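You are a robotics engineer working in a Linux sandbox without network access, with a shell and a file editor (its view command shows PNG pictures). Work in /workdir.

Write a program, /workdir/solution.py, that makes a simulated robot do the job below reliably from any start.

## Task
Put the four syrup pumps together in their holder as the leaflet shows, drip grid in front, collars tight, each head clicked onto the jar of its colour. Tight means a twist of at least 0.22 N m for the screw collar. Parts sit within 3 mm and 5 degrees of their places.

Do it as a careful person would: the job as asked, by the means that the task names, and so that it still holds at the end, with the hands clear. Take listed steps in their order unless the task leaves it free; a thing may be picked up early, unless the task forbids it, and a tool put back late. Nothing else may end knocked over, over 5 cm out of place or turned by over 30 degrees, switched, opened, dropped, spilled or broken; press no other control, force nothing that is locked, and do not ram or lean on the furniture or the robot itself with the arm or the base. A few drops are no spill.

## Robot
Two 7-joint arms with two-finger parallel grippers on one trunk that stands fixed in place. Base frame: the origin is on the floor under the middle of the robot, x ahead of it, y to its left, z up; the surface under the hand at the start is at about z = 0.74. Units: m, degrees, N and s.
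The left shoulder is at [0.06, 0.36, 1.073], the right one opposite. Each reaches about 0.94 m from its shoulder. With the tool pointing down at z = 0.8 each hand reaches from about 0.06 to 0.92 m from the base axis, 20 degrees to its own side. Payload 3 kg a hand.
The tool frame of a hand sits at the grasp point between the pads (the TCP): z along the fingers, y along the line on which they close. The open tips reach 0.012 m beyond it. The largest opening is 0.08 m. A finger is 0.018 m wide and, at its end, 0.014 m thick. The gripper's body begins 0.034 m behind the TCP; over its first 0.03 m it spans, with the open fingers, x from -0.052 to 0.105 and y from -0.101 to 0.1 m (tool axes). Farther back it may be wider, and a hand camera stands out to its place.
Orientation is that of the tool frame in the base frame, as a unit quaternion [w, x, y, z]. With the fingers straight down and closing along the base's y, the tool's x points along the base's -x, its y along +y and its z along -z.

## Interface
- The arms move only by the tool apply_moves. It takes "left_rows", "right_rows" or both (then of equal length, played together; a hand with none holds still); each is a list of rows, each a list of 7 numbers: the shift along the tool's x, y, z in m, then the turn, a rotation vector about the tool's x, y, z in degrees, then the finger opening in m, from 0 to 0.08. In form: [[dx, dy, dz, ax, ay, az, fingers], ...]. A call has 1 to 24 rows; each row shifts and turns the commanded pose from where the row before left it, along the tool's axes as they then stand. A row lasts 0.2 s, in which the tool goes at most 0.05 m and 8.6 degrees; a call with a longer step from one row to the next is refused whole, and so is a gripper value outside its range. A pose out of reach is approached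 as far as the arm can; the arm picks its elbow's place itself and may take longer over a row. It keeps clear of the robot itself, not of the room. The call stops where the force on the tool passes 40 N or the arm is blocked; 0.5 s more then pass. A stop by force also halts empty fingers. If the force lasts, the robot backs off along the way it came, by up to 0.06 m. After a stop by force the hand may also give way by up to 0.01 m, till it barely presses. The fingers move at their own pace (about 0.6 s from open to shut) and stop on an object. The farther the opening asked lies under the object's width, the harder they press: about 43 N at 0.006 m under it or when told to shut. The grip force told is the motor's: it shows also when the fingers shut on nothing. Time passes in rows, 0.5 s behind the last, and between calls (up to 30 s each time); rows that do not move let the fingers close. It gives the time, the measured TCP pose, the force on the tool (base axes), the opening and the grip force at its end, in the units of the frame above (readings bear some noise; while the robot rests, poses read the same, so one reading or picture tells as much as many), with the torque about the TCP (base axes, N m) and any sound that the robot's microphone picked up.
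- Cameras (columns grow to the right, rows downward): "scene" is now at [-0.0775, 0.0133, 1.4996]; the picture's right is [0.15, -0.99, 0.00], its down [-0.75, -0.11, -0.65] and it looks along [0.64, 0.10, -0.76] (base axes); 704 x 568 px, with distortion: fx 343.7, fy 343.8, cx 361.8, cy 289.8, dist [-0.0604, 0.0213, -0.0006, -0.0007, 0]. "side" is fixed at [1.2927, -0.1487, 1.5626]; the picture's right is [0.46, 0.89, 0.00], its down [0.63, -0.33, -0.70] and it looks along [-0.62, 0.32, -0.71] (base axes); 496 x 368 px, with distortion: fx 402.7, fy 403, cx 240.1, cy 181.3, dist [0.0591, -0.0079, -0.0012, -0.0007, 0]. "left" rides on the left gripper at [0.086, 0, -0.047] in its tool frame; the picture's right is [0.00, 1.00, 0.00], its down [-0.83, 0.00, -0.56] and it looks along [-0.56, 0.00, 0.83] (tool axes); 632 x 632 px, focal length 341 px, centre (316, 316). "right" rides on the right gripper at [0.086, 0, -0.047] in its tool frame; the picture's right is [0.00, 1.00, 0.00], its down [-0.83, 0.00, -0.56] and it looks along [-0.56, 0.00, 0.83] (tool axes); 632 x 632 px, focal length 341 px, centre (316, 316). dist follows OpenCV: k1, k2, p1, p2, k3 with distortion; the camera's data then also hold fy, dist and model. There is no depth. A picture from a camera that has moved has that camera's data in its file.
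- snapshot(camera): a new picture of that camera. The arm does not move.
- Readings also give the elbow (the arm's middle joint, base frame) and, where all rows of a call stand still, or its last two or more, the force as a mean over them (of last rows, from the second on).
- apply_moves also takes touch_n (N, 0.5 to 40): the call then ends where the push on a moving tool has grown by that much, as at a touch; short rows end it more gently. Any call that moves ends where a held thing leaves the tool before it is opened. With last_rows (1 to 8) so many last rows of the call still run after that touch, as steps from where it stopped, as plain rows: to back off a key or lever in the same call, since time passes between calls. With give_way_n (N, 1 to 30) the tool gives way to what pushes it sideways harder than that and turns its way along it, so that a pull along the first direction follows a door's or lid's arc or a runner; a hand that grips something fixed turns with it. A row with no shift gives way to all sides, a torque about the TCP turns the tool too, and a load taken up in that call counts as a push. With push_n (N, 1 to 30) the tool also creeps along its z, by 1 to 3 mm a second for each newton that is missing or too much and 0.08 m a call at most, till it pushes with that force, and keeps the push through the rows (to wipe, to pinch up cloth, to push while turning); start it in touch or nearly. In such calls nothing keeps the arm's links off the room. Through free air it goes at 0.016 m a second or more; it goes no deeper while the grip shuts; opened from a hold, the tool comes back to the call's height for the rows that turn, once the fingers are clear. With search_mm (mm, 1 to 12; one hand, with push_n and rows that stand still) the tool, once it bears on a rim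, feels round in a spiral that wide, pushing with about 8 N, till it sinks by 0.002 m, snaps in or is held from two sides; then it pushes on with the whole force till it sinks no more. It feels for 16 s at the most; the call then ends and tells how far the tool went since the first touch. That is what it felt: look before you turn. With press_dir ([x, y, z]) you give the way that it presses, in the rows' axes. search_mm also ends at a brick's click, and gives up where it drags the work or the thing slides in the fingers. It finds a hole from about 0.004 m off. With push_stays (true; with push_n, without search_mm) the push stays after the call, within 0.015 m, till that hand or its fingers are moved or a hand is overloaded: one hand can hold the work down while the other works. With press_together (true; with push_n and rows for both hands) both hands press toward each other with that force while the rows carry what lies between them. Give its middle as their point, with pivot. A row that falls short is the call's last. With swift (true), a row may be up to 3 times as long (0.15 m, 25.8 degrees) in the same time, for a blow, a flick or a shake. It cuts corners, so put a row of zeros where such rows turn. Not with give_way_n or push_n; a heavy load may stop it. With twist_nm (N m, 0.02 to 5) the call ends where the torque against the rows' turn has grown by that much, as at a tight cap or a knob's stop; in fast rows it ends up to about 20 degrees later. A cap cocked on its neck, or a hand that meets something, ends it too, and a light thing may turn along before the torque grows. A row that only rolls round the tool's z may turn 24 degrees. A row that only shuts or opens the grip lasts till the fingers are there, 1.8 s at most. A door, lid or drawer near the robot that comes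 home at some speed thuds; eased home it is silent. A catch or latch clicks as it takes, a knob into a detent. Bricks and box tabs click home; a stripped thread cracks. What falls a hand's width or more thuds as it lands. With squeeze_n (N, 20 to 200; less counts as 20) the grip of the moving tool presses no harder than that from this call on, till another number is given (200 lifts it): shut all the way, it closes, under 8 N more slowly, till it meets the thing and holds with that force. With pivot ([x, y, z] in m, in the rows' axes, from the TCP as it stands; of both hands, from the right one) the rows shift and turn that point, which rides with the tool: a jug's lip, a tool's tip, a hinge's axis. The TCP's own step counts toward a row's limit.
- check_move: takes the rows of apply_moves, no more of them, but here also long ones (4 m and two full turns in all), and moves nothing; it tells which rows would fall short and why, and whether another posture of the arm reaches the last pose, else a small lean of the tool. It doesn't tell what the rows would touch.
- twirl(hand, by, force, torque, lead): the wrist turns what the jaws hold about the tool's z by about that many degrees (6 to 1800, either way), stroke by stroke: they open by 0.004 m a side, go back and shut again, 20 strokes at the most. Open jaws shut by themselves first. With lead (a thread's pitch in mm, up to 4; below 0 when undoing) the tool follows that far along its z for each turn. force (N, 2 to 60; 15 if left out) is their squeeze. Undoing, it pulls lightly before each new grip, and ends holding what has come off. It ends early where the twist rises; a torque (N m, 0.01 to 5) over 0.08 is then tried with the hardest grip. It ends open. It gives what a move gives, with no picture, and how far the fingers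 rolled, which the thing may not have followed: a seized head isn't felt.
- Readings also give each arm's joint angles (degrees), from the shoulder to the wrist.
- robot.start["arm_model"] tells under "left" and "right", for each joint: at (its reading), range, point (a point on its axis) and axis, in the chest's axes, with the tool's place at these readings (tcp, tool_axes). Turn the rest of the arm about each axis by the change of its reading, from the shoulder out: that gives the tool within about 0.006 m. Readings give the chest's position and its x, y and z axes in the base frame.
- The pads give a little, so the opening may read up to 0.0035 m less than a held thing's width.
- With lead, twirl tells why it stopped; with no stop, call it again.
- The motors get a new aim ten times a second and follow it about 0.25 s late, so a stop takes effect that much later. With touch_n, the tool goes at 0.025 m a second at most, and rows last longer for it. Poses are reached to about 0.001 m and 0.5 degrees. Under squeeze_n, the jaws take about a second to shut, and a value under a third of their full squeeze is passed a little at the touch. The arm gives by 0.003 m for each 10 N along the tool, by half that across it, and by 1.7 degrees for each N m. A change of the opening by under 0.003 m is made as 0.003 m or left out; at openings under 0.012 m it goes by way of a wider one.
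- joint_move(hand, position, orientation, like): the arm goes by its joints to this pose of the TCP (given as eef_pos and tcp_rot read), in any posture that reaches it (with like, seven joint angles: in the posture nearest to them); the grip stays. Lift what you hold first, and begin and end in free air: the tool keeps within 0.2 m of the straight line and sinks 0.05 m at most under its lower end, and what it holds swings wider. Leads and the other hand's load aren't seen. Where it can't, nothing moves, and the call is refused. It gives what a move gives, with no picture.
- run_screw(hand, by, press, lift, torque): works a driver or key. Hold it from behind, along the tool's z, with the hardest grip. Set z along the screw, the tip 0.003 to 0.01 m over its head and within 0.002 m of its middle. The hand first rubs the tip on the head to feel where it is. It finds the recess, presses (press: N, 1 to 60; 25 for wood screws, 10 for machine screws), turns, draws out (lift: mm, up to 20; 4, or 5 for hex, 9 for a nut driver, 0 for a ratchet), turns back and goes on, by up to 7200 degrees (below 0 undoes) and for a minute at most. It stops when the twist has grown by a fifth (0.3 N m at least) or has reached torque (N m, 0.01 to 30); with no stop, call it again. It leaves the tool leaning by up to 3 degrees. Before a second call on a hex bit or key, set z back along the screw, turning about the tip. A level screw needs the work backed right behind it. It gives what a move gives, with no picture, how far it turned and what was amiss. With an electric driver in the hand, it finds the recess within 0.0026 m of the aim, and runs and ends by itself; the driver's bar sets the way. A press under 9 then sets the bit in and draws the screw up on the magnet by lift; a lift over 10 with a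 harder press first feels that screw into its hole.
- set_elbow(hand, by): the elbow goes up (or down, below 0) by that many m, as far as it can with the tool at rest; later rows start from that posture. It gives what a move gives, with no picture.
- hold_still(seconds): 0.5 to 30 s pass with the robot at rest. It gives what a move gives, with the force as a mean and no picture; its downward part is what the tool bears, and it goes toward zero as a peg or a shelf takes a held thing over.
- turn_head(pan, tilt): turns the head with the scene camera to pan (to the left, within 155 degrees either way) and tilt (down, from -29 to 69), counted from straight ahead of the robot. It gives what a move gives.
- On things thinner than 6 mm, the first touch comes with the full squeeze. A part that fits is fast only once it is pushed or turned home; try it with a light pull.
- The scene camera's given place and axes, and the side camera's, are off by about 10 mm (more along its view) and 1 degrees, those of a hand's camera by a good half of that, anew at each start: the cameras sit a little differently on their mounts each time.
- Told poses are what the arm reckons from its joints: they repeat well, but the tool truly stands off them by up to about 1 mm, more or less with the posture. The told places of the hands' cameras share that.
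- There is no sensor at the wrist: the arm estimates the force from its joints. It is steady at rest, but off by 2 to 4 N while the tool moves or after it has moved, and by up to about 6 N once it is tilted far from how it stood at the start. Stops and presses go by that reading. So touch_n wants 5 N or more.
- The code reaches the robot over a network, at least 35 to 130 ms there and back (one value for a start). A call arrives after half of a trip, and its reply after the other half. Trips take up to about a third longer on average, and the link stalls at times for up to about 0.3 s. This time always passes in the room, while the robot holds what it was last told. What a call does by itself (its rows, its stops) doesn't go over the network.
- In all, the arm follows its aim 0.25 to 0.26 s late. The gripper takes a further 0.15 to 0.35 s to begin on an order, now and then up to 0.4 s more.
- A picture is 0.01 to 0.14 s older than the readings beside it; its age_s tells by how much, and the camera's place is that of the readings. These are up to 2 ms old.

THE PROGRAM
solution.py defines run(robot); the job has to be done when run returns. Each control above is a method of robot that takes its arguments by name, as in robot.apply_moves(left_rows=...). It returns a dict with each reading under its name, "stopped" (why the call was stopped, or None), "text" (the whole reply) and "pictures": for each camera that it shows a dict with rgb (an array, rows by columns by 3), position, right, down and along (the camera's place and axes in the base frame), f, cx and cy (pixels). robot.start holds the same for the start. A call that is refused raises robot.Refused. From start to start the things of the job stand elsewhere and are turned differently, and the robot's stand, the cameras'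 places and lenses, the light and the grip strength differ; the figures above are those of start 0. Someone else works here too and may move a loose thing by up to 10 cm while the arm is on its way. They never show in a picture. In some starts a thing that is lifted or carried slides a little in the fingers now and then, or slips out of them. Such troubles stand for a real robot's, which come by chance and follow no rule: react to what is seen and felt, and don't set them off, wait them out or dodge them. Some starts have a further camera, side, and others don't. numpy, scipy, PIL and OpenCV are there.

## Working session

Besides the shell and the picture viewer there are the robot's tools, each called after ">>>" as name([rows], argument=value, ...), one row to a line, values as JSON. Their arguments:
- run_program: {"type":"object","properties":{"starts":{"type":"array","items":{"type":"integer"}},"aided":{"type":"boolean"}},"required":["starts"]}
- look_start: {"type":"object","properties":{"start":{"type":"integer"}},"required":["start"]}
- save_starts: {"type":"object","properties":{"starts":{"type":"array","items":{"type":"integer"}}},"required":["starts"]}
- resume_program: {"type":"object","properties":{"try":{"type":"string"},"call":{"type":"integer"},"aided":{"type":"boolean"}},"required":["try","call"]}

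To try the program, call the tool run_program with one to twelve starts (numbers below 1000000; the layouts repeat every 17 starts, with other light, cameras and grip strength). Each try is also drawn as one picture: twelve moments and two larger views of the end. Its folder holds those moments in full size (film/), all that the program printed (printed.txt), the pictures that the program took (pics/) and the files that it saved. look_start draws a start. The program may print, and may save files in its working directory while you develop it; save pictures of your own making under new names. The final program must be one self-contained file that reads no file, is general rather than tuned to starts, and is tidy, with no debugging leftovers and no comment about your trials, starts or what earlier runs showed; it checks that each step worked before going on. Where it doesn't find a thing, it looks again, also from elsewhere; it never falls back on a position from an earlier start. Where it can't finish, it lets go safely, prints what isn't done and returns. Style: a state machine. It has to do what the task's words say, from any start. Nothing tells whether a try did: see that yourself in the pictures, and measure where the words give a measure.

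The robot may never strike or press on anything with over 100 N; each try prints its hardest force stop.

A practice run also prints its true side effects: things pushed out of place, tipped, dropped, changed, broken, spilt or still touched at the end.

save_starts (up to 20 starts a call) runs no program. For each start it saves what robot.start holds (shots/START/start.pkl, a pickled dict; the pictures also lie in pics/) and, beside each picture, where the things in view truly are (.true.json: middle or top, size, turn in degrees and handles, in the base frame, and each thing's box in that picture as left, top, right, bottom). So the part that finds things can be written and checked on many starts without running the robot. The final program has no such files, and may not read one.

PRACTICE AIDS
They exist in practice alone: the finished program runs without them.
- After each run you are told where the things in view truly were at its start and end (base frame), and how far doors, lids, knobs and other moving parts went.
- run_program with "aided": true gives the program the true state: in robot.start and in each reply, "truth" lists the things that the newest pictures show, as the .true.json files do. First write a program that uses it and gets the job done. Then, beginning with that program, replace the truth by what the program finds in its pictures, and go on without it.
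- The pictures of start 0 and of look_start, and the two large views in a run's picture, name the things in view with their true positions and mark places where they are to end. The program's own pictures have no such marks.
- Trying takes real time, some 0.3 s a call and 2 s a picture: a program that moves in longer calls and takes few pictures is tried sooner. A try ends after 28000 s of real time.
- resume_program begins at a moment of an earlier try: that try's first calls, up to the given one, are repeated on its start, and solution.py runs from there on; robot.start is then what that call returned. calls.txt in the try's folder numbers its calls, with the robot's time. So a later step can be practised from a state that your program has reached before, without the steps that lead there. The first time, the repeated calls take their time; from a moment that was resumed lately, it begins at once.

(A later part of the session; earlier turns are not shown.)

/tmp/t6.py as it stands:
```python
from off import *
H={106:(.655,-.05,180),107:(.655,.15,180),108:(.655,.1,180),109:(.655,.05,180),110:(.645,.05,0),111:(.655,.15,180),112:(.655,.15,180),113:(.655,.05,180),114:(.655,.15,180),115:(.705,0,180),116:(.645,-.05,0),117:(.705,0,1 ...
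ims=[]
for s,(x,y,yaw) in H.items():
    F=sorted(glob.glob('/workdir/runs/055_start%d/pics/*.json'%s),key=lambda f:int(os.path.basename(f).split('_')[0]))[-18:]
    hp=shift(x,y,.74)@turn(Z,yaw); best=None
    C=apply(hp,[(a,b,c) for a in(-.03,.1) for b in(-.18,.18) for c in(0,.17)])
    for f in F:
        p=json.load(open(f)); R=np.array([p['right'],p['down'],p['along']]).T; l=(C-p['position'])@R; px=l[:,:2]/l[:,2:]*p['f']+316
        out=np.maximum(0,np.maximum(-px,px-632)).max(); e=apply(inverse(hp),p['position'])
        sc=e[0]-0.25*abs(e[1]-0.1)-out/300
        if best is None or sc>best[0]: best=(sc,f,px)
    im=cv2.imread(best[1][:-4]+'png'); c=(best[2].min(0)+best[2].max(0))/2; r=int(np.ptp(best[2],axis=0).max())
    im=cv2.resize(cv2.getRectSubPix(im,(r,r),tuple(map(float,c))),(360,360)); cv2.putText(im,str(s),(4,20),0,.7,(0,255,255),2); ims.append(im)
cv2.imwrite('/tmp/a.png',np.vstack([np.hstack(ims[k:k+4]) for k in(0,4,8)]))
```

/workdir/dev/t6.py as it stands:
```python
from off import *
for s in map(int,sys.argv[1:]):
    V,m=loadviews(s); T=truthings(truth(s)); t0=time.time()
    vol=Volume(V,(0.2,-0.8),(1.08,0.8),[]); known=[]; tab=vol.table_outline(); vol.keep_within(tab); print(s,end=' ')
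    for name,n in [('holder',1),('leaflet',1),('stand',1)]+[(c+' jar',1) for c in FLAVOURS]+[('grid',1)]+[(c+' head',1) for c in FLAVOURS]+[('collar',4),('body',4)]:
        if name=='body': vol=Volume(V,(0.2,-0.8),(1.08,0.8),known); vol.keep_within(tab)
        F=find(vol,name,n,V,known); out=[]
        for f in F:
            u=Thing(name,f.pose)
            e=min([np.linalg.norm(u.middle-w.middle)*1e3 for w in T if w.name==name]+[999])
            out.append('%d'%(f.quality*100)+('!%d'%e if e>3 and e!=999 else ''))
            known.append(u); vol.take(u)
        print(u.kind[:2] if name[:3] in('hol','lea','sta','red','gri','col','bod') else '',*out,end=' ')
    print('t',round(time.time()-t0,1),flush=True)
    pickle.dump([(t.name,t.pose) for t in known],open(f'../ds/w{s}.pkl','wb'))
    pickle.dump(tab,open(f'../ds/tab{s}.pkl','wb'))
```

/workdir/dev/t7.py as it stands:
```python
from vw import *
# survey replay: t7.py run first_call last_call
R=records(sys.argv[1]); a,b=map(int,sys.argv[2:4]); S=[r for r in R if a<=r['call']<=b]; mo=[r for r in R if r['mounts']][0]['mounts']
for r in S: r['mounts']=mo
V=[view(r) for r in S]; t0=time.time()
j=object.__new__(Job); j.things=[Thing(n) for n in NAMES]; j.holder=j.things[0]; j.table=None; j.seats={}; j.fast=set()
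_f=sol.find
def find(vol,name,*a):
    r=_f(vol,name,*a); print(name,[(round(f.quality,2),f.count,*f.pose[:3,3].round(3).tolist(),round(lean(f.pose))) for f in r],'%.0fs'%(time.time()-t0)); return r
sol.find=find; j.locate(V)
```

View /tmp/a.png

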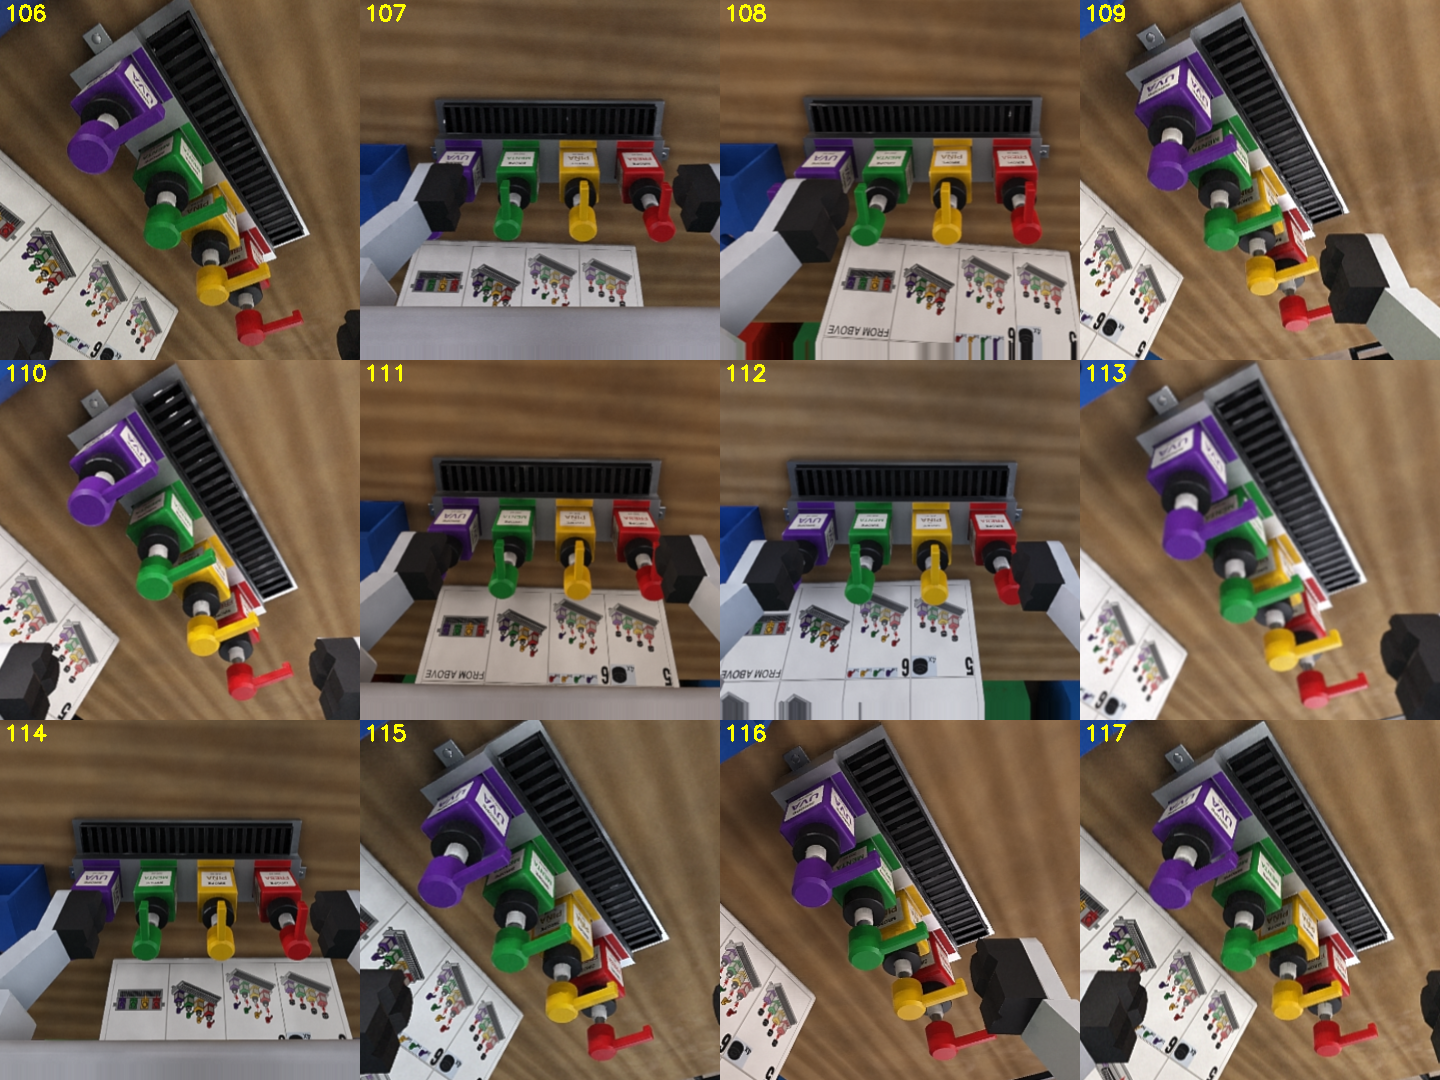

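```bash
cd /workdir/dev; sed -e 's/^ims=\[\]/H={s:H[s] for s in(107,108,111,112,114)}; ims=[]/' -e 's/sc=e\[0\].*/sc=-px[:,1].max()-out*5/' -e 's/(360,360)/(280,280)/' -e "s/^cv2.imwrite.*/cv2.imwrite('\/tmp\/a.png',np.hstack(ims))/" /tmp/t6.py > /tmp/t7.py; PYTHONPATH=.:$PYTHONPATH python /tmp/t7.py; grep -c "held thing left" ../runs/055_*/printed.txt | sed 's/.*start//' | tr '\n' ' '
```

```text
106/printed.txt:2 107/printed.txt:1 108/printed.txt:2 109/printed.txt:0 110/printed.txt:3 111/printed.txt:0 112/printed.txt:3 113/printed.txt:0 114/printed.txt:0 115/printed.txt:0 116/printed.txt:1 117/printed.txt:0 
```

View /tmp/a.png

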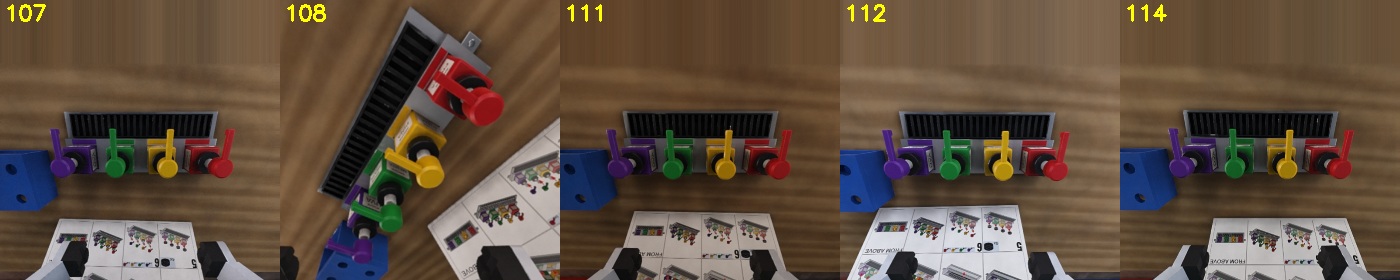

